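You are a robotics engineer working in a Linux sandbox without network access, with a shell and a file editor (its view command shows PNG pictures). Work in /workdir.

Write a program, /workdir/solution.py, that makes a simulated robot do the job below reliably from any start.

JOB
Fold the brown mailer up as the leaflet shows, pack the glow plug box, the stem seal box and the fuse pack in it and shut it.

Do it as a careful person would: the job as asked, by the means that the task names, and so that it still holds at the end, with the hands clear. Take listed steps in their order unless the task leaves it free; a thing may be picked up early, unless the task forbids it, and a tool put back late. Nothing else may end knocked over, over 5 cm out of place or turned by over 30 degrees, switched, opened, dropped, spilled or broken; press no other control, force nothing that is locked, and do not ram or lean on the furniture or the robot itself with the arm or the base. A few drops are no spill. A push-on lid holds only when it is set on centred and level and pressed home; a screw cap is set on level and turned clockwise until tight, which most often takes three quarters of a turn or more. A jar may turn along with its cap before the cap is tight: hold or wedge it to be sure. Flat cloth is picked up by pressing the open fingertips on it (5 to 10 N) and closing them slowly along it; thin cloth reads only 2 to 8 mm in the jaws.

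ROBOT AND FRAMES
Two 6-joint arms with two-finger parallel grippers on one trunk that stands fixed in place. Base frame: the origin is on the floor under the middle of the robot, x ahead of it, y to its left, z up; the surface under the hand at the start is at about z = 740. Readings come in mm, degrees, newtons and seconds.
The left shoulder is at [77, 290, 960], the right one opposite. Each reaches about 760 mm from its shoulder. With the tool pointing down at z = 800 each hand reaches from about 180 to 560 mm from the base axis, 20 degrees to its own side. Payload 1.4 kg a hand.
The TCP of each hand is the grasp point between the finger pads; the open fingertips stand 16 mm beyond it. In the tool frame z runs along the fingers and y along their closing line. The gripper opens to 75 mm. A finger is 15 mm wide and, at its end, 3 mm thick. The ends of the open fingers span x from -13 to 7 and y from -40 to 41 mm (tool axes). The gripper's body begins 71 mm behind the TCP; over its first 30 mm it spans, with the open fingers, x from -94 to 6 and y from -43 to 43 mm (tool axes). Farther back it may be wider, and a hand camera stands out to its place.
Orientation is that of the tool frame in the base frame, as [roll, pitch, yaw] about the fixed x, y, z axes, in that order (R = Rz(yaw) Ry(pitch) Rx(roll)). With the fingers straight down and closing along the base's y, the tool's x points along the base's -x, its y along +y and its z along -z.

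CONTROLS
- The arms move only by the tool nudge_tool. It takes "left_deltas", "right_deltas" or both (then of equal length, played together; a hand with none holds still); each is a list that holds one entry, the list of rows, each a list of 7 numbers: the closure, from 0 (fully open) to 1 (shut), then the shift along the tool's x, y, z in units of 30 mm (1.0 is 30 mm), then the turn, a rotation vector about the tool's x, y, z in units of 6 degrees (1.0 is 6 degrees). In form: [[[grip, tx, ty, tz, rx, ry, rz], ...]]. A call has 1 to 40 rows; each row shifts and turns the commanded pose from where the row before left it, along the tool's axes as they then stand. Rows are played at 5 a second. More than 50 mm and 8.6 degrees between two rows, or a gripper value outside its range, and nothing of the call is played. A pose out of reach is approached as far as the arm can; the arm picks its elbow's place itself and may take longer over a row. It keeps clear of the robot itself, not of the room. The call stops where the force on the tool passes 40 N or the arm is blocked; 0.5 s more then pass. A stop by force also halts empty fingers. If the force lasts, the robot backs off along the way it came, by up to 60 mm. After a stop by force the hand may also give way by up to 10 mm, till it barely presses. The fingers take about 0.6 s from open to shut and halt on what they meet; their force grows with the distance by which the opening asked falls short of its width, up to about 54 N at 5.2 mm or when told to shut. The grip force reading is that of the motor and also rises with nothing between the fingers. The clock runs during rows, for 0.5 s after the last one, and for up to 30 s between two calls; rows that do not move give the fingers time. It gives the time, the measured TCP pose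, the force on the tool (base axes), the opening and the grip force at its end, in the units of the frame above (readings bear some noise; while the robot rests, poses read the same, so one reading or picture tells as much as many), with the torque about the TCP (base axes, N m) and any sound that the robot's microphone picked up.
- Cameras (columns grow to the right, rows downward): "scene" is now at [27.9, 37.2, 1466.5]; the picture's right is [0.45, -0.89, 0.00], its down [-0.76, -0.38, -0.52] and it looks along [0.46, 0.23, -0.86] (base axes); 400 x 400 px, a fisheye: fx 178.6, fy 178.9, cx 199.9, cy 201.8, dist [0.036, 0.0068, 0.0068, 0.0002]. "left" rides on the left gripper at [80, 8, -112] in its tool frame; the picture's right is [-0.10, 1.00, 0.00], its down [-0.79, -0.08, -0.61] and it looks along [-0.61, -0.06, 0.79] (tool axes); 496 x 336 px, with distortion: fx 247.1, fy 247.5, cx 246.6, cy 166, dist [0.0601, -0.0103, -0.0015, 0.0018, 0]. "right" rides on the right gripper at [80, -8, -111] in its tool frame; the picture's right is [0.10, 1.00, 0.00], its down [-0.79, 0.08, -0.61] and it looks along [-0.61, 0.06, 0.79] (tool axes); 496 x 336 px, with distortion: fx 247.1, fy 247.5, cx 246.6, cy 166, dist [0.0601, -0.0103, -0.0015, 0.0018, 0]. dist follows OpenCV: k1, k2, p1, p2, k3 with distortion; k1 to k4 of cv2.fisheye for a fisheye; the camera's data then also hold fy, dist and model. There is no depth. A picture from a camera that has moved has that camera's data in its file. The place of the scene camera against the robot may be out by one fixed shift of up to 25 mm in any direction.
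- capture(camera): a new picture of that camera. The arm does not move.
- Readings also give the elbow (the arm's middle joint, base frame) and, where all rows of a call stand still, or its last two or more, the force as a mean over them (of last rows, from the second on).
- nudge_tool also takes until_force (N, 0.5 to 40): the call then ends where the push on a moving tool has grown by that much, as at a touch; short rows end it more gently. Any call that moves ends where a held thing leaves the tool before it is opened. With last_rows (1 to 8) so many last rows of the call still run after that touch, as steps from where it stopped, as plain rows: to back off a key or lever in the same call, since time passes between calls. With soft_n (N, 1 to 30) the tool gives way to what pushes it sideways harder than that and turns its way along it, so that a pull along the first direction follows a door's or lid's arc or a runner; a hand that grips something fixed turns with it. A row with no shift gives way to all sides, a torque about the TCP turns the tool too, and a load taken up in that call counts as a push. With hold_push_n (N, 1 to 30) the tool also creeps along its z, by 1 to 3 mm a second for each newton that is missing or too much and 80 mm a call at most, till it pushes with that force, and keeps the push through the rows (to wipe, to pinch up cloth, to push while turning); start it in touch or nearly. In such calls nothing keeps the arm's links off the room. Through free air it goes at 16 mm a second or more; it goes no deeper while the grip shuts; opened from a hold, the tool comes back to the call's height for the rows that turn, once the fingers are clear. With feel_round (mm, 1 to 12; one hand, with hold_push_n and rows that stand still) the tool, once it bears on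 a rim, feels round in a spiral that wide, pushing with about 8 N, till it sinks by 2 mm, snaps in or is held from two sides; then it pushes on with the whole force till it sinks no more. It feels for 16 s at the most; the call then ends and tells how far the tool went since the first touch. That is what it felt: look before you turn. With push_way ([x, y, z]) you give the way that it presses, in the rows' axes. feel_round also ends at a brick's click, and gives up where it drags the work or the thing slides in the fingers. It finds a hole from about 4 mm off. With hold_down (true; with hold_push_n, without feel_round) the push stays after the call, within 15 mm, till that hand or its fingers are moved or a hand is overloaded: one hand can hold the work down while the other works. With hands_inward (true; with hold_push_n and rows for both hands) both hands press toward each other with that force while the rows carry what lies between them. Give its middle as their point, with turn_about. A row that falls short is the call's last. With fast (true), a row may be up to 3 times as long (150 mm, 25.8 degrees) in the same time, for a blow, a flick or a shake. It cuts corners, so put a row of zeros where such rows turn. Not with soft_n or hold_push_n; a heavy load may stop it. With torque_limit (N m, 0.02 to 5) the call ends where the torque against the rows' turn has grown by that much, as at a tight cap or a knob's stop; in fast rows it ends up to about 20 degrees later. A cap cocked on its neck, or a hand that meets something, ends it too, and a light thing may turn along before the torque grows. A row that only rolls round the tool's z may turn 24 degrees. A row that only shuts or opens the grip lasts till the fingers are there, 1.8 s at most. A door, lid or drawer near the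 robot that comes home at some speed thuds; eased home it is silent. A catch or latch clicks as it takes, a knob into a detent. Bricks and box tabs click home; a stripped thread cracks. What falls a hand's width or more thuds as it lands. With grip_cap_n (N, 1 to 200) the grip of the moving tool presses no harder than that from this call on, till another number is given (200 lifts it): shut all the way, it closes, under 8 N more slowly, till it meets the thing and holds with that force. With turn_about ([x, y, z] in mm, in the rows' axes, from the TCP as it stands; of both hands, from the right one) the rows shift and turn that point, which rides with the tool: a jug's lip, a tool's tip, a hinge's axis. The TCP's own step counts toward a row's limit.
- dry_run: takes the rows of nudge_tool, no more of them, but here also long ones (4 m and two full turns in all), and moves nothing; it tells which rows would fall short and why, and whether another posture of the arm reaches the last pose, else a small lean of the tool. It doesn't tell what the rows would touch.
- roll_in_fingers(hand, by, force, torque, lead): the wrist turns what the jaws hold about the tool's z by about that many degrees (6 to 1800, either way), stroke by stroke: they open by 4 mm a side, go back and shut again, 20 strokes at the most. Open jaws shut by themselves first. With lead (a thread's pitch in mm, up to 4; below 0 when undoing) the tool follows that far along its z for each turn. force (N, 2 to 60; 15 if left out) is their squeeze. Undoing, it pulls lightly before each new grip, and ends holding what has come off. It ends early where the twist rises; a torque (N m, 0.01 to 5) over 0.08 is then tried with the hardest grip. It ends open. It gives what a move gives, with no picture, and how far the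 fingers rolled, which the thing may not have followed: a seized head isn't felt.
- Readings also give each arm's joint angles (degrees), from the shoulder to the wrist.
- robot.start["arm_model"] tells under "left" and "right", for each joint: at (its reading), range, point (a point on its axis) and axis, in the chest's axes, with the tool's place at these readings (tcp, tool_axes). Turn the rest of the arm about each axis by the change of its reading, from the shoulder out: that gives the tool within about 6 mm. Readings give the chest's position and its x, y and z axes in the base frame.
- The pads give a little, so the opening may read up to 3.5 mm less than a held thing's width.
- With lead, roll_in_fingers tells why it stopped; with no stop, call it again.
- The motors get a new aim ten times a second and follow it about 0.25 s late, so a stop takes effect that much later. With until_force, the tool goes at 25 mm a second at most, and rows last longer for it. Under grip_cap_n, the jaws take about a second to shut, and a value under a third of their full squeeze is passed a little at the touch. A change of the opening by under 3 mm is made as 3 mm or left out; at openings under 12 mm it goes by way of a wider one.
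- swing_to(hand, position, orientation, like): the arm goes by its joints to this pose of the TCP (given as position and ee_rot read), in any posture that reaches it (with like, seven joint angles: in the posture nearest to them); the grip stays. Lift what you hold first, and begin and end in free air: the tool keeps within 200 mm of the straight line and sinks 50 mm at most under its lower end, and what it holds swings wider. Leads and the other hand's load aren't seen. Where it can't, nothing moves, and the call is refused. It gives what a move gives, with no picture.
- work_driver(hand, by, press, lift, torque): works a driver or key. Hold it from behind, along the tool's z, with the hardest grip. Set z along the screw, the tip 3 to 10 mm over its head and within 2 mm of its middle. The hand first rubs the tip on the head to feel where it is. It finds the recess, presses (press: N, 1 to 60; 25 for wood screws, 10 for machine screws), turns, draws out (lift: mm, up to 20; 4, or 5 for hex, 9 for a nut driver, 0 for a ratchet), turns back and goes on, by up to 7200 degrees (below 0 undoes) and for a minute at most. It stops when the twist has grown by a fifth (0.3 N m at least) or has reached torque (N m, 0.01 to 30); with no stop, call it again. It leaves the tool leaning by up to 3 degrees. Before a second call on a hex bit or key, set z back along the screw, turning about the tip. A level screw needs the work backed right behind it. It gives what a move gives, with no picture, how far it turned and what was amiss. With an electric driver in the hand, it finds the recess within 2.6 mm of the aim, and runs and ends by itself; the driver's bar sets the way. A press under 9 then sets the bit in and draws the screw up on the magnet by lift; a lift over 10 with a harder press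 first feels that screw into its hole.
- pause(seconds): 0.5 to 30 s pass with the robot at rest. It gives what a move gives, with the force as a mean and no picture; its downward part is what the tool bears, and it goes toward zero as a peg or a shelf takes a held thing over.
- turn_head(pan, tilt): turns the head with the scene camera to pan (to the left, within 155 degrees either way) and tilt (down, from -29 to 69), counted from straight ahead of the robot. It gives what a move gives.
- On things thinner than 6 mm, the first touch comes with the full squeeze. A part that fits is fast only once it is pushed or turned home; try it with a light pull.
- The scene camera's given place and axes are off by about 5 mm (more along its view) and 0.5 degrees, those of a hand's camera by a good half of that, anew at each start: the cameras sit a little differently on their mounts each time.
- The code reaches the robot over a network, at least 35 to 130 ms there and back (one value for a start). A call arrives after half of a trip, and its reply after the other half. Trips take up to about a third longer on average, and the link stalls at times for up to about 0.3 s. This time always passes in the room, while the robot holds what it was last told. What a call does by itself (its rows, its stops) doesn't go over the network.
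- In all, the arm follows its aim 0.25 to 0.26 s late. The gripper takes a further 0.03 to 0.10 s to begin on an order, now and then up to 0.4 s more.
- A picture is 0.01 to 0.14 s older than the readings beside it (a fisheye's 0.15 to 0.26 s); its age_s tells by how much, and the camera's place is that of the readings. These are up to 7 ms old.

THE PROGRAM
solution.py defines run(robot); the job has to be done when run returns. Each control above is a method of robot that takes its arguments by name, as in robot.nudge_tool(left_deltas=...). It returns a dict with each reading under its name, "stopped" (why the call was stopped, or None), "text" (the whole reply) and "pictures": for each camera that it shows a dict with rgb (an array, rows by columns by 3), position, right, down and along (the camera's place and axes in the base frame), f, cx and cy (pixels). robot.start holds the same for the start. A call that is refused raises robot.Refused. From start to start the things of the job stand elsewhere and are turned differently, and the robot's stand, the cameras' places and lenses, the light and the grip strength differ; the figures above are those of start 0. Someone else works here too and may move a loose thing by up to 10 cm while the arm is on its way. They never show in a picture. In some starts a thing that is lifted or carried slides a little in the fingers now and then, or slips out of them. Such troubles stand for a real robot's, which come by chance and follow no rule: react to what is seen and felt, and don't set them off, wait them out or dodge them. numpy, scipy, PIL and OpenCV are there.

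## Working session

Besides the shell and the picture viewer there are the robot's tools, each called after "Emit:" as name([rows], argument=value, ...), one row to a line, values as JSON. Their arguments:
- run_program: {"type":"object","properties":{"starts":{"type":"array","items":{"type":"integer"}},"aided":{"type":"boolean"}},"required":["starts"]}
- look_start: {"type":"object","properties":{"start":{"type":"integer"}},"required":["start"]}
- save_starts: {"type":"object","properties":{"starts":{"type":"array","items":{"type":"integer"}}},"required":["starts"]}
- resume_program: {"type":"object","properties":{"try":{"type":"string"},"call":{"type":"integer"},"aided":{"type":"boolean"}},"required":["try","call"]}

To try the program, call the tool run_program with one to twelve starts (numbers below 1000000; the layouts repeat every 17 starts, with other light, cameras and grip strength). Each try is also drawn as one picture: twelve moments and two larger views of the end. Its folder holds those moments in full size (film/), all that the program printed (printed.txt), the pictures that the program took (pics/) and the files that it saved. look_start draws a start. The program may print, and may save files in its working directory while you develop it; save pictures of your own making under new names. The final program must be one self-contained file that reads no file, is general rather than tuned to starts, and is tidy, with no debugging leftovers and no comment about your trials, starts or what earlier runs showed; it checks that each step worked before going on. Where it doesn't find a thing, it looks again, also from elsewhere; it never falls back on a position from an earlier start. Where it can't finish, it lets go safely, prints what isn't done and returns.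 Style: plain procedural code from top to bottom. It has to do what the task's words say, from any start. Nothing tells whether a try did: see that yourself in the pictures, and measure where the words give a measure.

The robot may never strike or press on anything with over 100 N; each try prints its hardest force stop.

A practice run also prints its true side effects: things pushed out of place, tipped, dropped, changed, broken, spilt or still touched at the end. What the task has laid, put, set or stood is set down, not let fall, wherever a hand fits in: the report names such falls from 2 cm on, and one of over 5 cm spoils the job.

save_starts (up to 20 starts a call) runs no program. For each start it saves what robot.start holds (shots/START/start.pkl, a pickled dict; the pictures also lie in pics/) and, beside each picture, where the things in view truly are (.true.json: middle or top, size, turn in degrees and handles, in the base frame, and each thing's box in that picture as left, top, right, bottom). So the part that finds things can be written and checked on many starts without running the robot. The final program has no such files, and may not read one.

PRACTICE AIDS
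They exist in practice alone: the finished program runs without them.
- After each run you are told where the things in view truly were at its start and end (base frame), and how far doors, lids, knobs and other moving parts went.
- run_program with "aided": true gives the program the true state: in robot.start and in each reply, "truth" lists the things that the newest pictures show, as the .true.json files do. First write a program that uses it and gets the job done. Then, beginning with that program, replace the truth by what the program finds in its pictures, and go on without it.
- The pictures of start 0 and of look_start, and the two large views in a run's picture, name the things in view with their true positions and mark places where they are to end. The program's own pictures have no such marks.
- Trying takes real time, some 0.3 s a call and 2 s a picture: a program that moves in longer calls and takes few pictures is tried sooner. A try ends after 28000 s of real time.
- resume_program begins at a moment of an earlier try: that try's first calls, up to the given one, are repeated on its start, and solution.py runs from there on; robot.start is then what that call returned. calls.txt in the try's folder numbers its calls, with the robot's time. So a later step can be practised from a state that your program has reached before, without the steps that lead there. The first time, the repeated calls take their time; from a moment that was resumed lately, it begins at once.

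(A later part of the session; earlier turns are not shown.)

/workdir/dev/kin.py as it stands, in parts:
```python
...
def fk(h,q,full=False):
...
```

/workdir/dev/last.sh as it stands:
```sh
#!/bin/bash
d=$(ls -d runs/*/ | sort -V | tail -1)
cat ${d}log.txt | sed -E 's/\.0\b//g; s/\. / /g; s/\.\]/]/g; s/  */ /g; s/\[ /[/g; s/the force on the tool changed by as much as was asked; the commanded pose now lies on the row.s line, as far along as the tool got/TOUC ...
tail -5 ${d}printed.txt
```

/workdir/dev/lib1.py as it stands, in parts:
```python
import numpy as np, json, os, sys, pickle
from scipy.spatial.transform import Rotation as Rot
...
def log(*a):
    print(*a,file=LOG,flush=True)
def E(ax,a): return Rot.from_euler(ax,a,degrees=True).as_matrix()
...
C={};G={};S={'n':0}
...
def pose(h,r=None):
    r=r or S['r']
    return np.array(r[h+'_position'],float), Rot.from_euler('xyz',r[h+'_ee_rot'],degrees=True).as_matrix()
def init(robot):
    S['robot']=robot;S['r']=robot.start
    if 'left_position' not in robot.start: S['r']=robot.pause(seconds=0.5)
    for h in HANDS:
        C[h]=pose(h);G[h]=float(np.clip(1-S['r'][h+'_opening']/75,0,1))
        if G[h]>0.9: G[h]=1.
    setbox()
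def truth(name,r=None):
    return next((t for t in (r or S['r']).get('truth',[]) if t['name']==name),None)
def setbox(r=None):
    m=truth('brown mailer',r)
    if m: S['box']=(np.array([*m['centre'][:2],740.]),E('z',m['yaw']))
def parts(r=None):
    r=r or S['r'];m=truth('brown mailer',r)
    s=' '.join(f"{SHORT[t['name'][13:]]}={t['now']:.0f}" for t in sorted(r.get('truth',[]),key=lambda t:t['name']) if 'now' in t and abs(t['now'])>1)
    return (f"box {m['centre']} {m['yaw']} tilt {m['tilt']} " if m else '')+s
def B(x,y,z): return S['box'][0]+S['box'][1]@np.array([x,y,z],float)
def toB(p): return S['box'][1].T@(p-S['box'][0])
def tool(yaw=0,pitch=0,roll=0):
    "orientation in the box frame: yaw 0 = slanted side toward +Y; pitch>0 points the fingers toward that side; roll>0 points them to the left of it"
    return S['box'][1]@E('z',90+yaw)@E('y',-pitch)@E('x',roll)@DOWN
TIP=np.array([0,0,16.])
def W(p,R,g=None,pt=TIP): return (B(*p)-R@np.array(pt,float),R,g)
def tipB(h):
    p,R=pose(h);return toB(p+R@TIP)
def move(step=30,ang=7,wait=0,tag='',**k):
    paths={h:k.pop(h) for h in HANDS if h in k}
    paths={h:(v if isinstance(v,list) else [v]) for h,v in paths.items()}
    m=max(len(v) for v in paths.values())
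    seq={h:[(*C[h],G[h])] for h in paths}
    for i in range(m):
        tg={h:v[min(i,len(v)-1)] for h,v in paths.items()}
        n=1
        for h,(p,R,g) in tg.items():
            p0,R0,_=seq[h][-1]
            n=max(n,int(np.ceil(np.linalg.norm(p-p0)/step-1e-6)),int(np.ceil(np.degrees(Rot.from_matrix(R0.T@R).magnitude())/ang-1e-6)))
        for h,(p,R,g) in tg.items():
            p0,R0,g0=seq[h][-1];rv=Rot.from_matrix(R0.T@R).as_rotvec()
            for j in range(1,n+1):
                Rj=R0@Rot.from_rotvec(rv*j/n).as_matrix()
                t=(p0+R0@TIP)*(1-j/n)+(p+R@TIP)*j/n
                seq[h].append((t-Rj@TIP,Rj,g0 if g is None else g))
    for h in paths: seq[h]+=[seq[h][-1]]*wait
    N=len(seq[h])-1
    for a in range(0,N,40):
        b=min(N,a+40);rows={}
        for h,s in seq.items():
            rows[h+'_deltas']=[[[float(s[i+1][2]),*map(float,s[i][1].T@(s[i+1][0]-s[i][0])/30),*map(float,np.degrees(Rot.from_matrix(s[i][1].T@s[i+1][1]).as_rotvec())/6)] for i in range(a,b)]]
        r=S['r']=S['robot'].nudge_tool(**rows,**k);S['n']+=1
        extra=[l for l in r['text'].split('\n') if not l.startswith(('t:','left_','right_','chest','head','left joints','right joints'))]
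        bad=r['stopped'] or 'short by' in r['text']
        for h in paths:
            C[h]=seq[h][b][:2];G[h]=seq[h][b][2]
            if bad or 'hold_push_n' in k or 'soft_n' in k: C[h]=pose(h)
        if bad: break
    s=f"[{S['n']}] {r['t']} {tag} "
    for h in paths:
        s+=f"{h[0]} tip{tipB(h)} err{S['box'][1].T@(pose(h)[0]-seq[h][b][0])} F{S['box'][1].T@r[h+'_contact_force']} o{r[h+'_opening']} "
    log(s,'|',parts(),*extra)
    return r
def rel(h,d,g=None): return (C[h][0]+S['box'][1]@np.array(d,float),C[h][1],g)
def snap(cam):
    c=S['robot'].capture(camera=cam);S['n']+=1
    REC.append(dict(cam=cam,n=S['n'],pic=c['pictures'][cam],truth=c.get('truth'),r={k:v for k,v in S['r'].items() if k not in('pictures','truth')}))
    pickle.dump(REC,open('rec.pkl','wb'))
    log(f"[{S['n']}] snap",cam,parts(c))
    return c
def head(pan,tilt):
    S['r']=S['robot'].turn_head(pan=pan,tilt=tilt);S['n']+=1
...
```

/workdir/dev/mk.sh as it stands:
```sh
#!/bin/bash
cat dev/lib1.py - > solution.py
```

View /workdir/runs/013_start0/film.png

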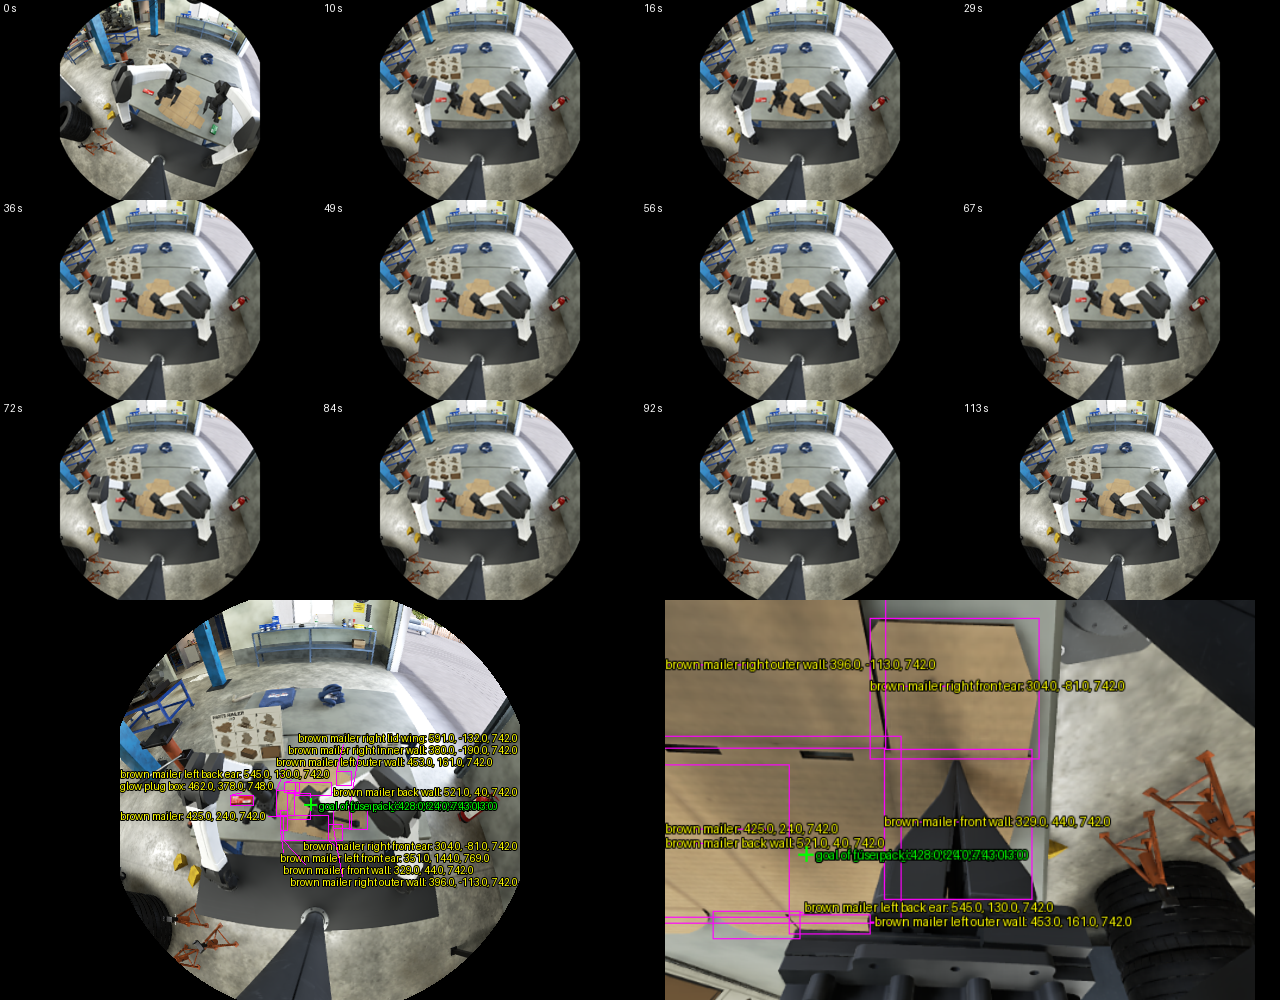

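```bash
cd /workdir; cat runs/013_start0/printed.txt | tail -20; ls runs/*/pics | head -80; cat > /tmp/x.py <<'EOF'
import json,glob
for s in range(17):
    t=json.load(open(f'/workdir/shots/{s}/pics/000_scene.true.json'))['things']
    d={x['name']:x for x in t}
    print(s,[ (n[:6],[int(v) for v in d[n]['centre'][:2]],int(d[n]['yaw'])) for n in ['brown mailer','glow plug box','stem seal box','fuse pack'] if n in d])
EOF
python3 /tmp/x.py
```

```text
runs/002_start1/pics:
000_left.json
000_left.png
000_right.json
000_right.png
000_scene.json
000_scene.png

runs/003_start11/pics:
000_left.json
000_left.png
000_right.json
000_right.png
000_scene.json
000_scene.png
003_left.json
003_left.png

runs/004_start11/pics:
000_left.json
000_left.png
000_right.json
000_right.png
000_scene.json
000_scene.png
002_scene.json
002_scene.png
004_left.json
004_left.png
006_left.json
006_left.png
008_left.json
008_left.png

runs/005_start11/pics:
000_left.json
000_left.png
000_right.json
000_right.png
000_scene.json
000_scene.png
002_left.json
002_left.png
005_left.json
005_left.png
007_left.json
007_left.png
014_right.json
014_right.png
017_right.json
017_right.png
019_right.json
019_right.png
020_left.json
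020_left.png
022_right.json
022_right.png

runs/006_start0/pics:
000_left.json
000_left.png
000_right.json
000_right.png
000_scene.json
000_scene.png
003_left.json
003_left.png
006_left.json
006_left.png
008_left.json
008_left.png
010_left.json
010_left.png
013_left.json
013_left.png
015_left.json
015_left.png
018_left.json
018_left.png
020_left.json
0 [('brown ', [425, 25], -102), ('glow p', [462, 378], -87), ('stem s', [365, -343], 170), ('fuse p', [514, -360], 35)]
1 [('brown ', [351, 146], -94), ('glow p', [550, 467], 105), ('stem s', [529, -115], 175), ('fuse p', [372, -223], -124)]
2 [('brown ', [395, 63], -83), ('glow p', [376, 465], 153), ('stem s', [296, -296], -100), ('fuse p', [577, -160], 160)]
3 [('brown ', [396, 10], 49), ('glow p', [449, 433], -152), ('stem s', [400, -398], -130), ('fuse p', [609, -204], -109)]
4 [('brown ', [512, -132], 34), ('glow p', [556, 367], -16), ('stem s', [446, -417], 22), ('fuse p', [646, -327], -59)]
5 [('brown ', [423, -171], -32), ('glow p', [373, 376], 1), ('stem s', [334, -398], 159), ('fuse p', [448, -514], 59)]
6 [('brown ', [364, -122], -83), ('glow p', [528, 219], 97), ('stem s', [613, -378], 62), ('fuse p', [425, -463], 177)]
7 [('brown ', [347, 171], -99), ('glow p', [288, 499], -134), ('stem s', [424, -156], 95), ('fuse p', [237, -204], -105)]
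8 [('brown ', [378, 36], -103), ('glow p', [445, 345], -122), ('stem s', [462, -306], 48), ('fuse p', [590, -376], -101)]
9 [('brown ', [471, -20], 29), ('glow p', [562, 383], 3), ('stem s', [360, -342], -126), ('fuse p', [682, -259], 10)]
10 [('brown ', [370, -74], 48), ('stem s', [257, -389], 24), ('fuse p', [392, -339], -46)]
11 [('brown ', [442, -40], -110), ('glow p', [430, 303], 161), ('stem s', [295, -435], 1), ('fuse p', [420, -378], 25)]
12 [('brown ', [419, 242], -123), ('glow p', [305, 460], -52), ('stem s', [427, -347], 145), ('fuse p', [437, -41], 5)]
13 [('brown ', [358, -139], -117), ('glow p', [262, 333], 137), ('stem s', [291, -458], -82), ('fuse p', [513, -485], -118)]
14 [('brown ', [352, 90], -130), ('glow p', [408, 364], -72), ('stem s', [298, -200], 104), ('fuse p', [433, -377], 91)]
15 [('brown ', [337, 103], -85), ('glow p', [438, 470], -118), ('stem s', [356, -239], -144), ('fuse p', [495, -126], -36)]
16 [('brown ', [353, 68], -115), ('glow p', [404, 443], -127), ('stem s', [391, -429], -172), ('fuse p', [419, -292], 106)]
```

```bash
cd /workdir; python3 - <<'EOF'
s=open('dev/lib1.py').read()
s=s.replace("""        bad=r['stopped'] or 'short by' in r['text']
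""","""        bad=r['stopped'] or 'short by' in r['text']
        if not bad and not k:
            for h in paths: KD.append((h,seq[h][b][:2],pose(h),r[h+'_joint angles'],r[h+'_contact_force'],r[h+'_moment'],wait))
            pickle.dump(KD,open('kd.pkl','wb'))
""").replace("REC=[]","REC=[];KD=[]")
open('dev/lib1.py','w').write(s)
EOF
dev/mk.sh <<'EOF'
def run(robot):
    init(robot)
    head(0,60)
    snap('scene')
    Rl=tool(-30);Rr=tool(30)
    move(left=W((-140,0,40),Rl,1),right=W((140,0,40),Rr,1),wait=2)
    move(left=W((-140,0,8),Rl,1),right=W((140,0,8),Rr,1),wait=2)
    for z in (3,0,-3,-6):
        move(left=W((-140,0,z),Rl,1),right=W((140,0,z),Rr,1),wait=3,tag=f'z{z}')
    S['box']=(np.array([370,0,740.]),E('z',-90))
    Rl=tool(-30);Rr=tool(30)
    move(left=W((-140,0,-6),Rl,1),right=W((140,0,-6),Rr,1),wait=3,step=8,ang=2)
    for x in (10,20,30,40,30,20,10,0,-10):
        move(left=W((-140+x,0,-6),Rl,1),right=W((140+x,0,-6),Rr,1),wait=2,step=5,tag=f'x{x}')
    for y in (15,30,15,0,-10):
        move(left=W((-140,y,-6),Rl,1),right=W((140,y,-6),Rr,1),wait=2,step=5,tag=f'y{y}')
    move(left=W((-140,0,40),Rl,1),right=W((140,0,40),Rr,1),wait=2)
    snap('scene')
EOF
```

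```text
(no output)
```

Emit:
run_program(starts=[8], aided=true)

```text
start 8: the program ran to its end; ended at 37 s after 25 calls; force stops 0; side effects: none; picture: runs/014_start8/film.png
truly, at the start (base frame, mm): brown mailer middle [378.0, 36.0, 741.0], turned -103.0 degrees; glow plug box middle [445.0, 345.0, 748.0], turned -122.0 degrees; brown mailer inside top [382.0, 36.0, 743.0], turned -103.0 degrees; stem seal box middle [462.0, -306.0, 748.0], turned 48.0 degrees; fuse pack middle [590.0, -376.0, 748.0], turned -101.0 degrees; brown mailer front wall middle [283.0, 59.0, 741.0], turned to 0.0 degrees (shut 90.0, open 0.0); brown mailer left front ear middle [313.0, 183.0, 741.0], turned to -0.0 degrees (shut 90.0, open 0.0); brown mailer right front ear middle [255.0, -66.0, 741.0], turned to -0.0 degrees (shut 90.0, open 0.0); brown mailer left outer wall middle [410.0, 173.0, 741.0], turned to 0.0 degrees (shut 90.0, open 0.0); brown mailer left wall top middle [419.0, 212.0, 741.0], turned to 0.0 degrees (shut 90.0, open 0.0); brown mailer right outer wall middle [346.0, -100.0, 741.0], turned to 0.0 degrees (shut 90.0, open 0.0); brown mailer back wall middle [474.0, 14.0, 741.0], turned to -0.0 degrees (shut 90.0, open 0.0); brown mailer left inner wall middle [428.0, 250.0, 741.0], turned to 0.0 degrees (shut 90.0, open 0.0); brown mailer right wall top middle [337.0, -139.0, 741.0], turned to 0.0 degrees (shut 90.0, open 0.0); brown mailer left back ear middle [501.0, 139.0, 741.0], turned to 0.0 degrees (shut 90.0, open 0.0); brown mailer right back ear middle [443.0, -110.0, 741.0], turned to 0.0 degrees (shut 90.0, open 0.0)
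truly, at the end (base frame, mm): brown mailer middle [375.0, -3.0, 742.0], turned -93.0 degrees; glow plug box middle [445.0, 345.0, 748.0], turned -122.0 degrees; brown mailer inside top [379.0, -3.0, 743.0], turned -93.0 degrees; stem seal box middle [462.0, -306.0, 748.0], turned 48.0 degrees; fuse pack middle [590.0, -376.0, 748.0], turned -101.0 degrees; brown mailer left outer wall middle [382.0, 137.0, 742.0], turned to 0.0 degrees (shut 90.0, open 0.0); brown mailer right outer wall middle [367.0, -143.0, 742.0], turned to 0.0 degrees (shut 90.0, open 0.0); brown mailer right wall top middle [365.0, -182.0, 742.0], turned to 0.2 degrees (shut 90.0, open 0.0); brown mailer left wall top middle [384.0, 177.0, 742.0], turned to 0.1 degrees (shut 90.0, open 0.0); brown mailer right inner wall middle [363.0, -222.0, 742.0], turned to -0.0 degrees (shut 90.0, open 0.0); brown mailer left inner wall middle [386.0, 216.0, 742.0], turned to 0.0 degrees (shut 90.0, open 0.0); brown mailer left front ear middle [284.0, 130.0, 742.0], turned to 0.0 degrees (shut 90.0, open 0.0); brown mailer right back ear middle [465.0, -135.0, 742.0], turned to 0.0 degrees (shut 90.0, open 0.0); brown mailer right front ear middle [271.0, -125.0, 742.0], turned to 0.0 degrees (shut 90.0, open 0.0); brown mailer left back ear middle [478.0, 120.0, 742.0], turned to 0.0 degrees (shut 90.0, open 0.0); brown mailer front wall middle [277.0, 2.0, 742.0], turned to 0.0 degrees (shut 90.0, open 0.0)
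truly, parts that move: brown mailer front wall turns from 90 (shut) to 0 (open) degrees: 0 at the start, 0 to 0 on the way, 0 at the end; brown mailer left front ear turns from 90 (shut) to 0 (open) degrees: -0 at the start, -0 to -0 on the way, 0 at the end; brown mailer right front ear turns from 90 (shut) to 0 (open) degrees: -0 at the start, -0 to -0 on the way, 0 at the end; brown mailer left outer wall turns from 90 (shut) to 0 (open) degrees: 0 at the start, 0 to 0 on the way, 0 at the end; brown mailer left wall top turns from 90 (shut) to 0 (open) degrees: 0 at the start, 0 to 0.1 on the way, 0.1 at the end; brown mailer right outer wall turns from 90 (shut) to 0 (open) degrees: 0 at the start, 0 to 0 on the way, 0 at the end; brown mailer back wall turns from 90 (shut) to 0 (open) degrees: -0 at the start, -0 to -0 on the way, 0 at the end; brown mailer left inner wall turns from 90 (shut) to 0 (open) degrees: 0 at the start, 0 to 0 on the way, 0 at the end
```

```bash
cd /workdir; dev/last.sh
```

```text
[2] snap scene box [378, 36, 741] -103 
[3] 5.5 l tip[-139.9 -1.6 42.4] err[0.2 -1.5 2.4] F[-0.1 -3.7 0.9] o0 r tip[140.5 -1.2 41.7] err[0.6 -1.2 1.7] F[2.5 -3 1.2] o0 | box [378, 36, 741] -103 
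[4] 6.9 l tip[-139.4 0.2 9.3] err[0.7 0.3 1.3] F[1.2 1.4 0.7] o0 r tip[140.4 -0.1 9 ] err[0.4 -0 1 ] F[0.8 -2.4 2 ] o0 | box [378, 36, 741] -103 
[5] 8.3 z3 l tip[-139 0.9 5.1] err[1 0.9 2.1] F[0.1 -0.8 2.3] o0 r tip[139.8 -0.4 4.5] err[-0.1 -0.3 1.5] F[1.5 -1.2 1.5] o0 | box [378, 36, 741] -103 
[6] 9.7 z0 l tip[-139.5 0.4 2.4] err[0.5 0.3 2.4] F[0.7 -1 1.6] o0 r tip[139.3 -0.5 3.2] err[-0.6 -0.5 3.2] F[-1.7 1.3 5.8] o0 | box [378, 36, 741] -103 
[7] 11 z-3 l tip[-139.2 0.1 0.8] err[0.9 0.1 3.8] F[0.4 -2.6 8.5] o0 r tip[139.6 -0.2 2.4] err[-0.4 -0.2 5.4] F[-1.9 1.7 12.8] o0 | box [378, 36, 741] -103 
[8] 12.4 z-6 l tip[-139.8 -0.1 0.4] err[0.2 -0 6.4] F[1.9 -0.9 12.2] o0 r tip[139.6 -0.5 1.9] err[-0.3 -0.5 7.9] F[-1.9 3.6 18.1] o0 | box [378, 36, 741] -103 
[9] 15 l tip[-153.9 17.2 -0.2] err[-12.8 16 5.7] F[-1.3 6.1 11.9] o0 r tip[124.4 -13.3 1.3] err[-14.5 -12.3 7.2] F[-4.7 -5.3 14.4] o0 | box [372, 21, 741] -98 
[10] 16.4 x10 l tip[-144.9 11.3 0.4] err[-13.8 10.5 6.3] F[-4.3 0.7 10.1] o0 r tip[132.7 -12 1.4] err[-16 -11 7.3] F[-7.8 0.7 14.5] o0 | box [370, 14, 741] -97 
[11] 17.8 x20 l tip[-136.8 7.8 0.5] err[-15.7 7.3 6.5] F[-4.2 -0.2 11.2] o0 r tip[140.9 -10.3 1.3] err[-17.8 -9.5 7.2] F[-6.8 -0.7 14.5] o0 | box [368, 6, 741] -96 
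[12] 19.1 x30 l tip[-127.6 4.8 0.7] err[-16.4 4.5 6.7] F[-4.9 0.3 12 ] o0 r tip[149.3 -9.4 1.5] err[-19.4 -8.6 7.4] F[-7.4 1.3 14.4] o0 | box [368, -2, 741] -95 
[13] 20.5 x40 l tip[-118.3 2.7 0.8] err[-17.1 2.5 6.8] F[-6.3 -0.6 11.5] o0 r tip[158.7 -8 1.4] err[-19.9 -7.3 7.3] F[-6.9 0.5 13.4] o0 | box [367, -10, 741] -94 
[14] 21.9 x30 l tip[-120.9 3.6 0.9] err[-10 3.3 6.9] F[0.1 2.7 14.9] o0 r tip[157.6 -8.4 0.9] err[-11.5 -7.7 6.9] F[-2.7 -1.8 15.7] o0 | box [367, -10, 741] -94 
[15] 23.3 x20 l tip[-121.7 4.5 1.4] err[-1.5 4.3 7.4] F[3.6 3.1 14.4] o0 r tip[156.4 -8.6 1.1] err[-3.3 -8 7.1] F[1.2 -2.1 14.4] o0 | box [367, -10, 741] -94 
[16] 24.8 x10 l tip[-123.1 5 1.3] err[6.5 4.8 7.3] F[4.7 2.4 19 ] o0 r tip[154.1 -9.3 1.1] err[3.9 -8.6 7.1] F[1.4 -2.3 15.5] o0 | box [367, -10, 741] -94 
[17] 26.1 x0 l tip[-124.1 4.9 1.3] err[14.9 4.6 7.3] F[7.1 1.3 18.1] o0 r tip[152.4 -9.5 1.5] err[11.6 -8.9 7.5] F[3.9 -2.3 14 ] o0 | box [367, -10, 741] -94 
[18] 27.5 x-10 l tip[-127 3.9 1.3] err[21.5 3.7 7.2] F[7.8 0.4 19.6] o0 r tip[149.7 -9.3 1.6] err[18.4 -8.7 7.5] F[6.7 -2.8 11.6] o0 | box [367, -8, 741] -94 
[19] 29.3 y15 l tip[-124.6 6.5 2.1] err[14.3 -7.9 8.1] F[4.6 -3.5 17 ] o0 r tip[152.9 -7.5 1.7] err[11.9 -21.2 7.6] F[2.9 -6.7 8.7] o0 | box [367, -8, 741] -94 
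[20] 30.9 y30 l tip[-129.3 13.2 2.8] err[9.9 -15.7 8.7] F[2.6 -6.4 13.6] o0 r tip[148.1 7.5 1.9] err[7.5 -21.1 7.8] F[2.2 -6.5 8.3] o0 | box [376, -4, 741] -93 
[21] 32.4 y15 l tip[-129.5 12.1 1.6] err[9.8 -2.5 7.6] F[3.6 1.4 18.2] o0 r tip[145.9 5.4 1.6] err[5.5 -9 7.6] F[-0.4 3.5 14 ] o0 | box [376, -4, 741] -93 
[22] 34 y0 l tip[-131.3 8.9 0 ] err[8.1 8.4 6 ] F[3.8 2.2 20.3] o0 r tip[145.2 4.4 1.1] err[4.8 4.2 7.1] F[0.4 4.6 18.5] o0 | box [376, -4, 741] -93 
[23] 35.4 y-10 l tip[-131.4 6.3 -0.6] err[8.1 15.3 5.4] F[3 3.6 19.7] o0 r tip[145.2 2.7 1.3] err[4.7 12 7.3] F[0.6 5.5 17.6] o0 | box [376, -4, 741] -93 
[24] 36.7 l tip[-140.8 -1.5 36.4] err[-0.8 -1.5 -3.6] F[0.5 0.1 -2.1] o0 r tip[141.5 -0.8 38.3] err[1.4 -0.8 -1.7] F[0.1 -0 -1.7] o0 | box [375, -3, 742] -93 
[25] snap scene box [375, -3, 742] -93 
```

```bash
cd /workdir; cat > dev/fitk.py <<'EOF'
import sys,pickle,numpy as np
sys.path.insert(0,'dev')
from kin import *
np.set_printoptions(precision=2,suppress=True,linewidth=170)
D=[]
for f in sys.argv[1:]: D+=pickle.load(open(f,'rb'))
A=[];T=[]
for h,(pc,Rc),(p,R),q,F,M,w in D:
    q=np.array(q)[J]
    c,Tq,ax,pt=fk(h,q,True)
    Jm=np.vstack([np.cross(ax,c-pt).T/1000,ax.T])
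    e=np.r_[(pc-p)/1000,Rot.from_matrix(Rc@R.T).as_rotvec()]
    dq=np.linalg.solve(Jm,e);tau=-Jm.T@np.r_[F,M]
    A.append(dq);T.append(tau)
A=np.array(A);T=np.array(T)
for i in range(6):
    k=np.polyfit(A[:,i],T[:,i],1);res=T[:,i]-np.polyval(k,A[:,i])
    print(i,k,'res',res.std().round(3),'range',T[:,i].min().round(2),T[:,i].max().round(2))
for a,t in list(zip(A,T))[:16]: print(np.degrees(a),t)
print(D[0][3],D[1][3])
EOF
python3 dev/fitk.py runs/014_start8/kd.pkl; python3 -c "
import pickle
S=pickle.load(open('shots/0/start.pkl','rb'));print(S['arm_model']['right'])"
```

```text
0 [255.34  -0.02] res 0.516 range -2.31 1.84
1 [361.51   0.55] res 1.386 range -0.58 7.72
2 [204.74   0.74] res 1.624 range -1.71 5.21
3 [20.2  -0.01] res 0.547 range -2.32 0.74
4 [13.35  0.06] res 0.148 range -1.09 1.44
5 [ 8.71 -0.02] res 0.033 range -0.42 0.37
[-0.09  0.1   0.33 -0.87 -0.26 -0.79] [-0.13 -0.32 -1.21 -0.96  0.06 -0.1 ]
[-0.05  0.45 -0.32 -0.08  0.19  0.55] [-0.2  -0.24 -1.26 -0.99  0.09  0.05]
[-0.12 -0.24  0.72 -0.82 -0.23 -0.72] [-0.32  0.55  0.72  0.34  0.13 -0.08]
[ 0.09  0.13  0.03 -0.2   0.22  0.49] [-0.51  0.18 -0.61 -0.67  0.25  0.05]
[-0.15  0.02  0.52 -0.57 -0.22 -0.75] [-0.03  0.6   0.02 -0.34 -0.03 -0.06]
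[-0.    0.09  0.22 -0.45  0.25  0.5 ] [ 0.    0.1  -0.54 -0.53 -0.01  0.07]
[-0.08  0.25  0.18 -0.37 -0.19 -0.68] [-0.24  0.36 -0.1  -0.3   0.11 -0.13]
[-0.08  0.35  0.25 -0.64  0.22  0.52] [-0.11  2.33  1.74  0.26  0.15  0.01]
[-0.16  0.39  0.3  -0.71 -0.22 -0.66] [-0.23  2.52  0.46 -0.92 -0.03 -0.1 ]
[-0.02  0.66  0.31 -1.01  0.22  0.48] [-0.08  4.76  3.03  0.11  0.16  0.03]
[-0.07  0.69  0.43 -1.24 -0.26 -0.67] [-0.7   4.17  1.75 -0.66  0.12 -0.12]
[-0.06  1.12  0.18 -1.26  0.19  0.44] [ 0.37  6.76  4.35  0.2  -0.01  0.09]
[ 0.16  0.72  0.06  1.24 -5.41  2.78] [ 1.2   5.01  3.83  0.74 -1.09  0.37]
[-0.26  0.46  0.46 -2.14  5.32 -2.1 ] [-2.29  4.22  1.17 -1.26  1.38 -0.37]
[ 0.24  0.82 -0.04 -0.02 -4.85  2.1 ] [ 1.39  3.11  1.02 -0.75 -0.98  0.32]
[-0.26  0.45  0.58 -1.98  5.59 -2.02] [-2.18  5.48  3.74  0.26  1.44 -0.39]
[22.5, 40.8, 0.0, 91.8, 47.8, 90.2, -19.8] [32.9, 36.4, 0.0, 99.6, 44.0, 89.8, 15.3]
{'at': [19.25, 18.0, 0.0, 89.77, 71.88, 89.68, 18.69], 'range': [[-148.0, 173.0], [-88.0, 118.0], [0.0, 0.0], [2.0, 175.0], [-88.0, 88.0], [2.0, 178.0], [-118.0, 118.0]], 'point': [[60.0, -300.0, -40.9], [78.9, -293.4, 0.0], [78.9, -293.4, 0.0], [155.9, -266.5, 251.1], [393.4, -183.5, 233.4], [431.2, -170.4, 159.7], [394.0, -183.2, 124.1]], 'axis': [[0.0, 0.0, 1.0], [-0.3297, 0.9441, 0.0], [0.0, 0.0, 0.0], [-0.3297, 0.9441, 0.0], [-0.3297, 0.9441, 0.0], [-0.9441, -0.3297, -0.006], [0.0039, 0.0072, -1.0]], 'slides': [False, False, False, False, False, False, False], 'tcp': [350.5, -182.6, -7.0], 'tool_axes': [[-0.9999, -0.0097, -0.0039], [-0.0097, 0.9999, 0.0071], [0.0039, 0.0072, -1.0]]}
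```

```bash
cd /workdir; python3 - <<'EOF'
s=open('dev/lib1.py').read()
s=s.replace("""    setbox()
def truth""","""    setbox()
    S['am']=robot.start.get('arm_model') or pickle.load(open('/workdir/shots/0/start.pkl','rb'))['arm_model']
    if robot.start['t']>0:
        for f in sorted(glob.glob('/workdir/runs/*/state.pkl')):
            d=pickle.load(open(f,'rb')).get(key(robot.start))
            if d: C.update(d[0]);G.update(d[1]);S['box']=d[2];S['n']=d[3];log('resumed',f)
        setbox()
STATE={}
def key(r): return (r['t'],*r['left_position'],*r['right_position'])
def keep():
    STATE[key(S['r'])]=(dict(C),dict(G),S['box'],S['n'])
    pickle.dump(STATE,open('state.pkl','wb'))
J=[0,1,3,4,5,6];KJ=np.array([200,250,200,13,13,9.])
def fk(h,q):
    m=S['am'][h];R=np.eye(3);t=np.array([0,0,960.]);ax=[];pt=[]
    for i,j in enumerate(J):
        a=np.array(m['axis'][j]);p=np.array(m['point'][j])
        ax.append(R@a);pt.append(R@p+t)
        Q=Rot.from_rotvec(a*np.radians(q[i]-m['at'][j])).as_matrix()
        t=R@(p-Q@p)+t;R=R@Q
    return R@np.array(m['tcp'])+t,R@np.array(m['tool_axes']).T,np.array(ax),np.array(pt)
def ik(h,p,R):
    q=np.array([10,20,90,50,90,0.])
    for it in range(60):
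        c,T,ax,pt=fk(h,q)
        e=np.r_[p-c,200*Rot.from_matrix(R@T.T).as_rotvec()]
        if np.linalg.norm(e)<0.5: break
        Jm=np.vstack([np.cross(ax,c-pt).T,200*ax.T])
        d=np.linalg.solve(Jm.T@Jm+25*np.eye(6),Jm.T@e)
        q=q+np.degrees(d)*min(1,0.4/np.abs(d).max())
    return q
def loaded(h,w,F,pt=(0,0,16)):
    "the command that keeps pose w while the point pt pushes with F (box frame)"
    p,R,g=w;_,_,ax,jp=fk(h,ik(h,p,R));c=p+R@np.array(pt,float)
    dq=np.cross(ax,c-jp)@(S['box'][1]@np.array(F,float))/1000/KJ
    return p+dq@np.cross(ax,p-jp),Rot.from_rotvec(dq@ax).as_matrix()@R,g
def felt(h):
    "force that the tip exerts, from the joints' lag (box frame)"
    p,R=pose(h);c,_,ax,jp=fk(h,np.array(S['r'][h+'_joint angles'])[J])
    e=np.r_[C[h][0]-p,Rot.from_matrix(C[h][1]@R.T).as_rotvec()]
    dq=np.linalg.solve(np.vstack([np.cross(ax,c-jp).T,ax.T]),e)
    w=np.array([1,1,1,6,6,0.])
    return S['box'][1].T@np.linalg.lstsq(np.cross(ax,c+R@TIP-jp)/1000*w[:,None],KJ*dq*w,rcond=None)[0]
def ptB(h,pt):
    p,R=pose(h);return toB(p+R@np.array(pt,float))
def truth""").replace("import numpy as np, json, os, sys, pickle","import numpy as np, json, os, sys, pickle, glob")
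s=s.replace("""        if bad: break
""","""        keep()
        if bad: break
""")
s=s.replace("""tip{tipB(h)} err{S['box'][1].T@(pose(h)[0]-seq[h][b][0])} F{S['box'][1].T@r[h+'_contact_force']} o{r[h+'_opening']} \"""","""tip{tipB(h).round()} f{felt(h)} F{-(S['box'][1].T@r[h+'_contact_force']).round()} o{r[h+'_opening']:.0f} \"""")
open('dev/lib1.py','w').write(s)
EOF
dev/mk.sh <<'EOF'
def run(robot):
    init(robot)
    Rh=tool(0,0,20)
    Rl=tool(-90,20,12);pt=(5,-15,16);g=1-30/75
    move(right=W((0,25,40),Rh,1),left=W((-80,-143,40),Rl,g,pt),wait=1)
    move(right=W((0,25,8),Rh,1),left=W((-80,-143,8),Rl,g,pt),wait=2)
    move(left=rel('left',(0,0,-25)),until_force=4,step=2)
    z=ptB('left',pt)[2];log('z',z)
    move(right=loaded('right',W((0,25,2),Rh,1),(0,0,-20)),left=loaded('left',W((-80,-143,z),Rl,g,pt),(0,0,-1),pt),wait=2,step=5)
    def P(a,fr,ft,r=73):
        t=np.radians(a);e=np.array([0,-np.cos(t),np.sin(t)]);n=np.array([0,np.sin(t),np.cos(t)])
        return loaded('left',W(np.array([-80,-61.5,z])+r*e,Rl,g,pt),-fr*e+ft*n,pt)
    move(left=[P(0,1,-1),P(0,7,-1)],step=3,wait=1)
    for a in (5,10,20,30,40):
        move(left=P(a,7,1+a/20),step=4,wait=1,tag=str(a))
    move(left=W((-80,-150,35),Rl,g,pt),wait=2)
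    snap('left')
EOF
```

```text
(no output)
```

Emit:
resume_program(try="014_start8", call=24, aided=true)

```text
start 8: the program ran to its end; ended at 59 s after 12 calls; force stops 0; side effects: parts mailer is still touched; picture: runs/015_start8/film.png
truly, at the start (base frame, mm): brown mailer middle [378.0, 36.0, 741.0], turned -103.0 degrees; glow plug box middle [445.0, 345.0, 748.0], turned -122.0 degrees; brown mailer inside top [382.0, 36.0, 743.0], turned -103.0 degrees; stem seal box middle [462.0, -306.0, 748.0], turned 48.0 degrees; fuse pack middle [590.0, -376.0, 748.0], turned -101.0 degrees; brown mailer front wall middle [283.0, 59.0, 741.0], turned to 0.0 degrees (shut 90.0, open 0.0); brown mailer left front ear middle [313.0, 183.0, 741.0], turned to -0.0 degrees (shut 90.0, open 0.0); brown mailer right front ear middle [255.0, -66.0, 741.0], turned to -0.0 degrees (shut 90.0, open 0.0); brown mailer left outer wall middle [410.0, 173.0, 741.0], turned to 0.0 degrees (shut 90.0, open 0.0); brown mailer left wall top middle [419.0, 212.0, 741.0], turned to 0.0 degrees (shut 90.0, open 0.0); brown mailer right outer wall middle [346.0, -100.0, 741.0], turned to 0.0 degrees (shut 90.0, open 0.0); brown mailer back wall middle [474.0, 14.0, 741.0], turned to -0.0 degrees (shut 90.0, open 0.0); brown mailer left inner wall middle [428.0, 250.0, 741.0], turned to 0.0 degrees (shut 90.0, open 0.0); brown mailer right wall top middle [337.0, -139.0, 741.0], turned to 0.0 degrees (shut 90.0, open 0.0); brown mailer left back ear middle [501.0, 139.0, 741.0], turned to 0.0 degrees (shut 90.0, open 0.0); brown mailer right back ear middle [443.0, -110.0, 741.0], turned to 0.0 degrees (shut 90.0, open 0.0)
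truly, at the end (base frame, mm): brown mailer middle [376.0, -3.0, 741.0], turned -94.0 degrees; glow plug box middle [445.0, 345.0, 748.0], turned -122.0 degrees; brown mailer inside top [380.0, -3.0, 743.0], turned -94.0 degrees; stem seal box middle [462.0, -306.0, 748.0], turned 48.0 degrees; fuse pack middle [590.0, -376.0, 748.0], turned -101.0 degrees; brown mailer back wall middle [474.0, -9.0, 742.0], turned to 0.0 degrees (shut 90.0, open 0.0); brown mailer left front ear middle [287.0, 131.0, 742.0], turned to 0.0 degrees (shut 90.0, open 0.0); brown mailer front wall middle [278.0, 4.0, 741.0], turned to -0.0 degrees (shut 90.0, open 0.0); brown mailer right outer wall middle [367.0, -142.0, 742.0], turned to 0.0 degrees (shut 90.0, open 0.0); brown mailer right back ear middle [464.0, -136.0, 742.0], turned to 0.0 degrees (shut 90.0, open 0.0); brown mailer left outer wall middle [385.0, 137.0, 742.0], turned to 0.0 degrees (shut 90.0, open 0.0); brown mailer left back ear middle [480.0, 119.0, 742.0], turned to 0.0 degrees (shut 90.0, open 0.0); brown mailer right wall top middle [365.0, -182.0, 742.0], turned to 0.2 degrees (shut 90.0, open 0.0); brown mailer right front ear middle [271.0, -124.0, 742.0], turned to 0.0 degrees (shut 90.0, open 0.0); brown mailer lid middle [570.0, -15.0, 742.0], turned to -0.0 degrees (shut 90.0, open 0.0); brown mailer left wall top middle [387.0, 177.0, 742.0], turned to 0.1 degrees (shut 90.0, open 0.0)
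truly, parts that move: brown mailer front wall turns from 90 (shut) to 0 (open) degrees: 0 at the start, 0 to 5.4 on the way, -0 at the end; brown mailer left front ear turns from 90 (shut) to 0 (open) degrees: -0 at the start, -0 to -0 on the way, 0 at the end; brown mailer right front ear turns from 90 (shut) to 0 (open) degrees: -0 at the start, -0 to -0 on the way, 0 at the end; brown mailer left outer wall turns from 90 (shut) to 0 (open) degrees: 0 at the start, 0 to 0 on the way, 0 at the end; brown mailer left wall top turns from 90 (shut) to 0 (open) degrees: 0 at the start, 0 to 0.1 on the way, 0.1 at the end; brown mailer right outer wall turns from 90 (shut) to 0 (open) degrees: 0 at the start, 0 to 0 on the way, 0 at the end; brown mailer back wall turns from 90 (shut) to 0 (open) degrees: -0 at the start, -0 to -0 on the way, 0 at the end; brown mailer left inner wall turns from 90 (shut) to 0 (open) degrees: 0 at the start, 0 to 0 on the way, 0 at the end
```

```bash
cd /workdir; dev/last.sh; tail -5 $(ls -d runs/*/ | sort -V | tail -1)calls.txt | cut -c1-150
```

```text
[1] 39.5 l tip[-80 -130 48] f[3.8 4.9 -16.9] F[-2 -2 2] o30 r tip[3 25 44] f[-2.8 -0.7 -5.8] F[-3 4 -1] o0 | box [375, -3, 742] -93 
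[2] 40.9 l tip[-78 -129 18] f[5.4 7.5 -27.3] F[-0 -1 -3] o30 r tip[1 27 13] f[-2.4 -0.7 -5.4] F[-1 -0 -2] o0 | box [375, -3, 742] -93 
[3] 43.6 l tip[-79 -129 0] f[0 0 0] F[1 2 -6] o30 | box [375, -3, 742] -93 stopped in row 11 (left hand): TOUCH
z -4.302563439537948
[4] 46.4 l tip[-78 -128 1] f[1.2 1 -4.9] F[1 1 -2] o30 r tip[9 21 -1] f[-2.1 -0.2 -21.8] F[-3 1 -28] o0 | box [375, -3, 741] -93 
[5] 50.2 l tip[-78 -125 0] f[0.4 9 -2.9] F[5 17 -25] o31 | box [375, -3, 741] -93 
[6] 51.6 5 l tip[-76 -122 3] f[-3.7 2.7 20.9] F[2 9 4] o31 | box [375, -3, 741] -93 
[7] 52.8 10 l tip[-77 -121 9] f[-3.4 3 19.3] F[1 9 3] o31 | box [375, -3, 741] -93 F=5
[8] 54.3 20 l tip[-64 -84 36] f[-1.6 -1.3 3.8] F[-0 1 2] o30 | box [376, -3, 741] -94 
[9] 55.9 30 l tip[-66 -78 47] f[-1.5 -2 4.9] F[-1 -1 3] o30 | box [376, -3, 741] -94 
[10] 57.3 40 l tip[-68 -72 56] f[-1.1 -1.9 3.7] F[-1 -0 3] o30 | box [376, -3, 741] -94 
[11] 58.8 l tip[-75 -132 40] f[-1.3 -2.2 5.8] F[-1 -2 1] o30 | box [376, -3, 741] -94 
[12] snap left box [376, -3, 741] -94 
32 54.3 s nudge_tool
33 55.9 s nudge_tool
34 57.3 s nudge_tool
35 58.8 s nudge_tool
36 58.9 s capture
```

```bash
cd /workdir; cat > dev/exp_peel.py <<'EOF'
def peel(X,pitch,lam,Fr,amax,step):
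    Rl=tool(-90,pitch,lam);pt=(5 if pitch>3 else 0,-15,16);g=1-30/75
    move(left=W((X,-141,10),Rl,g,pt),wait=1,tag=f'--- pitch {pitch} lam {lam} Fr {Fr} step {step}')
    move(left=rel('left',(0,0,-25)),until_force=4,step=2)
    z=ptB('left',pt)[2];log('z',z)
    def P(a,fr,ft,r=73):
        t=np.radians(a);e=np.array([0,-np.cos(t),np.sin(t)]);n=np.array([0,np.sin(t),np.cos(t)])
        return loaded('left',W(np.array([X,-61.5,z+1])+r*e,Rl,g,pt),-fr*e+ft*n,pt)
    move(right=loaded('right',W((X+20,25,2),Rh,1),(0,-Fr*0.4,-20)),left=P(0,0,0),wait=1,step=5)
    move(left=P(0,Fr,0),step=5,wait=0)
    move(left=P(2,Fr,0),step=5,wait=0)
    snap('left')
    for a in amax:
        move(left=P(a,Fr,1+a/20),step=step,tag=str(a))
    move(left=W((X,-155,35),Rl,g,pt),right=W((X+20,25,1),Rh,1),wait=1)
def run(robot):
    global Rh
    init(robot)
    head(0,60);snap('scene')
    Rh=tool(0,0,20)
    move(right=W((-20,25,40),Rh,1),left=W((-40,-143,40),tool(-90,0,10),0.6,(0,-15,16)),wait=1)
    move(right=W((-20,25,8),Rh,1),wait=1)
    peel(-40,0,10,7,(5,8,12),5)
    peel(-40,0,10,11,(5,8,12,18,25),5)
EOF
dev/mk.sh < dev/exp_peel.py
```

```text
(no output)
```

Emit:
run_program(starts=[8], aided=true)

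```text
start 8: the program ran to its end; ended at 37 s after 26 calls; force stops 0; side effects: parts mailer is still touched; picture: runs/016_start8/film.png
truly, at the start (base frame, mm): brown mailer middle [378.0, 36.0, 741.0], turned -103.0 degrees; glow plug box middle [445.0, 345.0, 748.0], turned -122.0 degrees; brown mailer inside top [382.0, 36.0, 743.0], turned -103.0 degrees; stem seal box middle [462.0, -306.0, 748.0], turned 48.0 degrees; fuse pack middle [590.0, -376.0, 748.0], turned -101.0 degrees; brown mailer front wall middle [283.0, 59.0, 741.0], turned to 0.0 degrees (shut 90.0, open 0.0); brown mailer left front ear middle [313.0, 183.0, 741.0], turned to -0.0 degrees (shut 90.0, open 0.0); brown mailer right front ear middle [255.0, -66.0, 741.0], turned to -0.0 degrees (shut 90.0, open 0.0); brown mailer left outer wall middle [410.0, 173.0, 741.0], turned to 0.0 degrees (shut 90.0, open 0.0); brown mailer left wall top middle [419.0, 212.0, 741.0], turned to 0.0 degrees (shut 90.0, open 0.0); brown mailer right outer wall middle [346.0, -100.0, 741.0], turned to 0.0 degrees (shut 90.0, open 0.0); brown mailer back wall middle [474.0, 14.0, 741.0], turned to -0.0 degrees (shut 90.0, open 0.0); brown mailer left inner wall middle [428.0, 250.0, 741.0], turned to 0.0 degrees (shut 90.0, open 0.0); brown mailer right wall top middle [337.0, -139.0, 741.0], turned to 0.0 degrees (shut 90.0, open 0.0); brown mailer left back ear middle [501.0, 139.0, 741.0], turned to 0.0 degrees (shut 90.0, open 0.0); brown mailer right back ear middle [443.0, -110.0, 741.0], turned to 0.0 degrees (shut 90.0, open 0.0)
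truly, at the end (base frame, mm): brown mailer middle [379.0, 36.0, 742.0], turned -103.0 degrees; glow plug box middle [445.0, 345.0, 748.0], turned -122.0 degrees; brown mailer inside top [383.0, 35.0, 743.0], turned -103.0 degrees; stem seal box middle [462.0, -306.0, 748.0], turned 48.0 degrees; fuse pack middle [590.0, -376.0, 748.0], turned -101.0 degrees; brown mailer back wall middle [475.0, 14.0, 741.0], turned to -0.0 degrees (shut 90.0, open 0.0); brown mailer front wall middle [284.0, 59.0, 741.0], turned to -0.0 degrees (shut 90.0, open 0.0); brown mailer left outer wall middle [411.0, 173.0, 742.0], turned to 0.0 degrees (shut 90.0, open 0.0); brown mailer left back ear middle [502.0, 139.0, 742.0], turned to 0.0 degrees (shut 90.0, open 0.0); brown mailer right back ear middle [444.0, -110.0, 742.0], turned to 0.0 degrees (shut 90.0, open 0.0); brown mailer right outer wall middle [347.0, -100.0, 742.0], turned to 0.0 degrees (shut 90.0, open 0.0); brown mailer lid middle [568.0, -8.0, 741.0], turned to 0.0 degrees (shut 90.0, open 0.0); brown mailer right front ear middle [256.0, -66.0, 742.0], turned to 0.0 degrees (shut 90.0, open 0.0); brown mailer left wall top middle [420.0, 212.0, 742.0], turned to -0.0 degrees (shut 90.0, open 0.0); brown mailer right wall top middle [338.0, -139.0, 742.0], turned to -0.0 degrees (shut 90.0, open 0.0); brown mailer left lid wing middle [596.0, 108.0, 742.0], turned to 0.0 degrees (shut 90.0, open 0.0)
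truly, parts that move: brown mailer front wall turns from 90 (shut) to 0 (open) degrees: 0 at the start, 0 to 2.3 on the way, -0 at the end; brown mailer left front ear turns from 90 (shut) to 0 (open) degrees: -0 at the start, -0 to -0 on the way, 0 at the end; brown mailer right front ear turns from 90 (shut) to 0 (open) degrees: -0 at the start, -0 to -0 on the way, 0 at the end; brown mailer left outer wall turns from 90 (shut) to 0 (open) degrees: 0 at the start, 0 to 0 on the way, 0 at the end; brown mailer left wall top turns from 90 (shut) to 0 (open) degrees: 0 at the start, 0 to 0 on the way, -0 at the end; brown mailer right outer wall turns from 90 (shut) to 0 (open) degrees: 0 at the start, 0 to 0 on the way, 0 at the end; brown mailer back wall turns from 90 (shut) to 0 (open) degrees: -0 at the start, -0 to -0 on the way, -0 at the end; brown mailer left inner wall turns from 90 (shut) to 0 (open) degrees: 0 at the start, 0 to 0 on the way, 0 at the end
```

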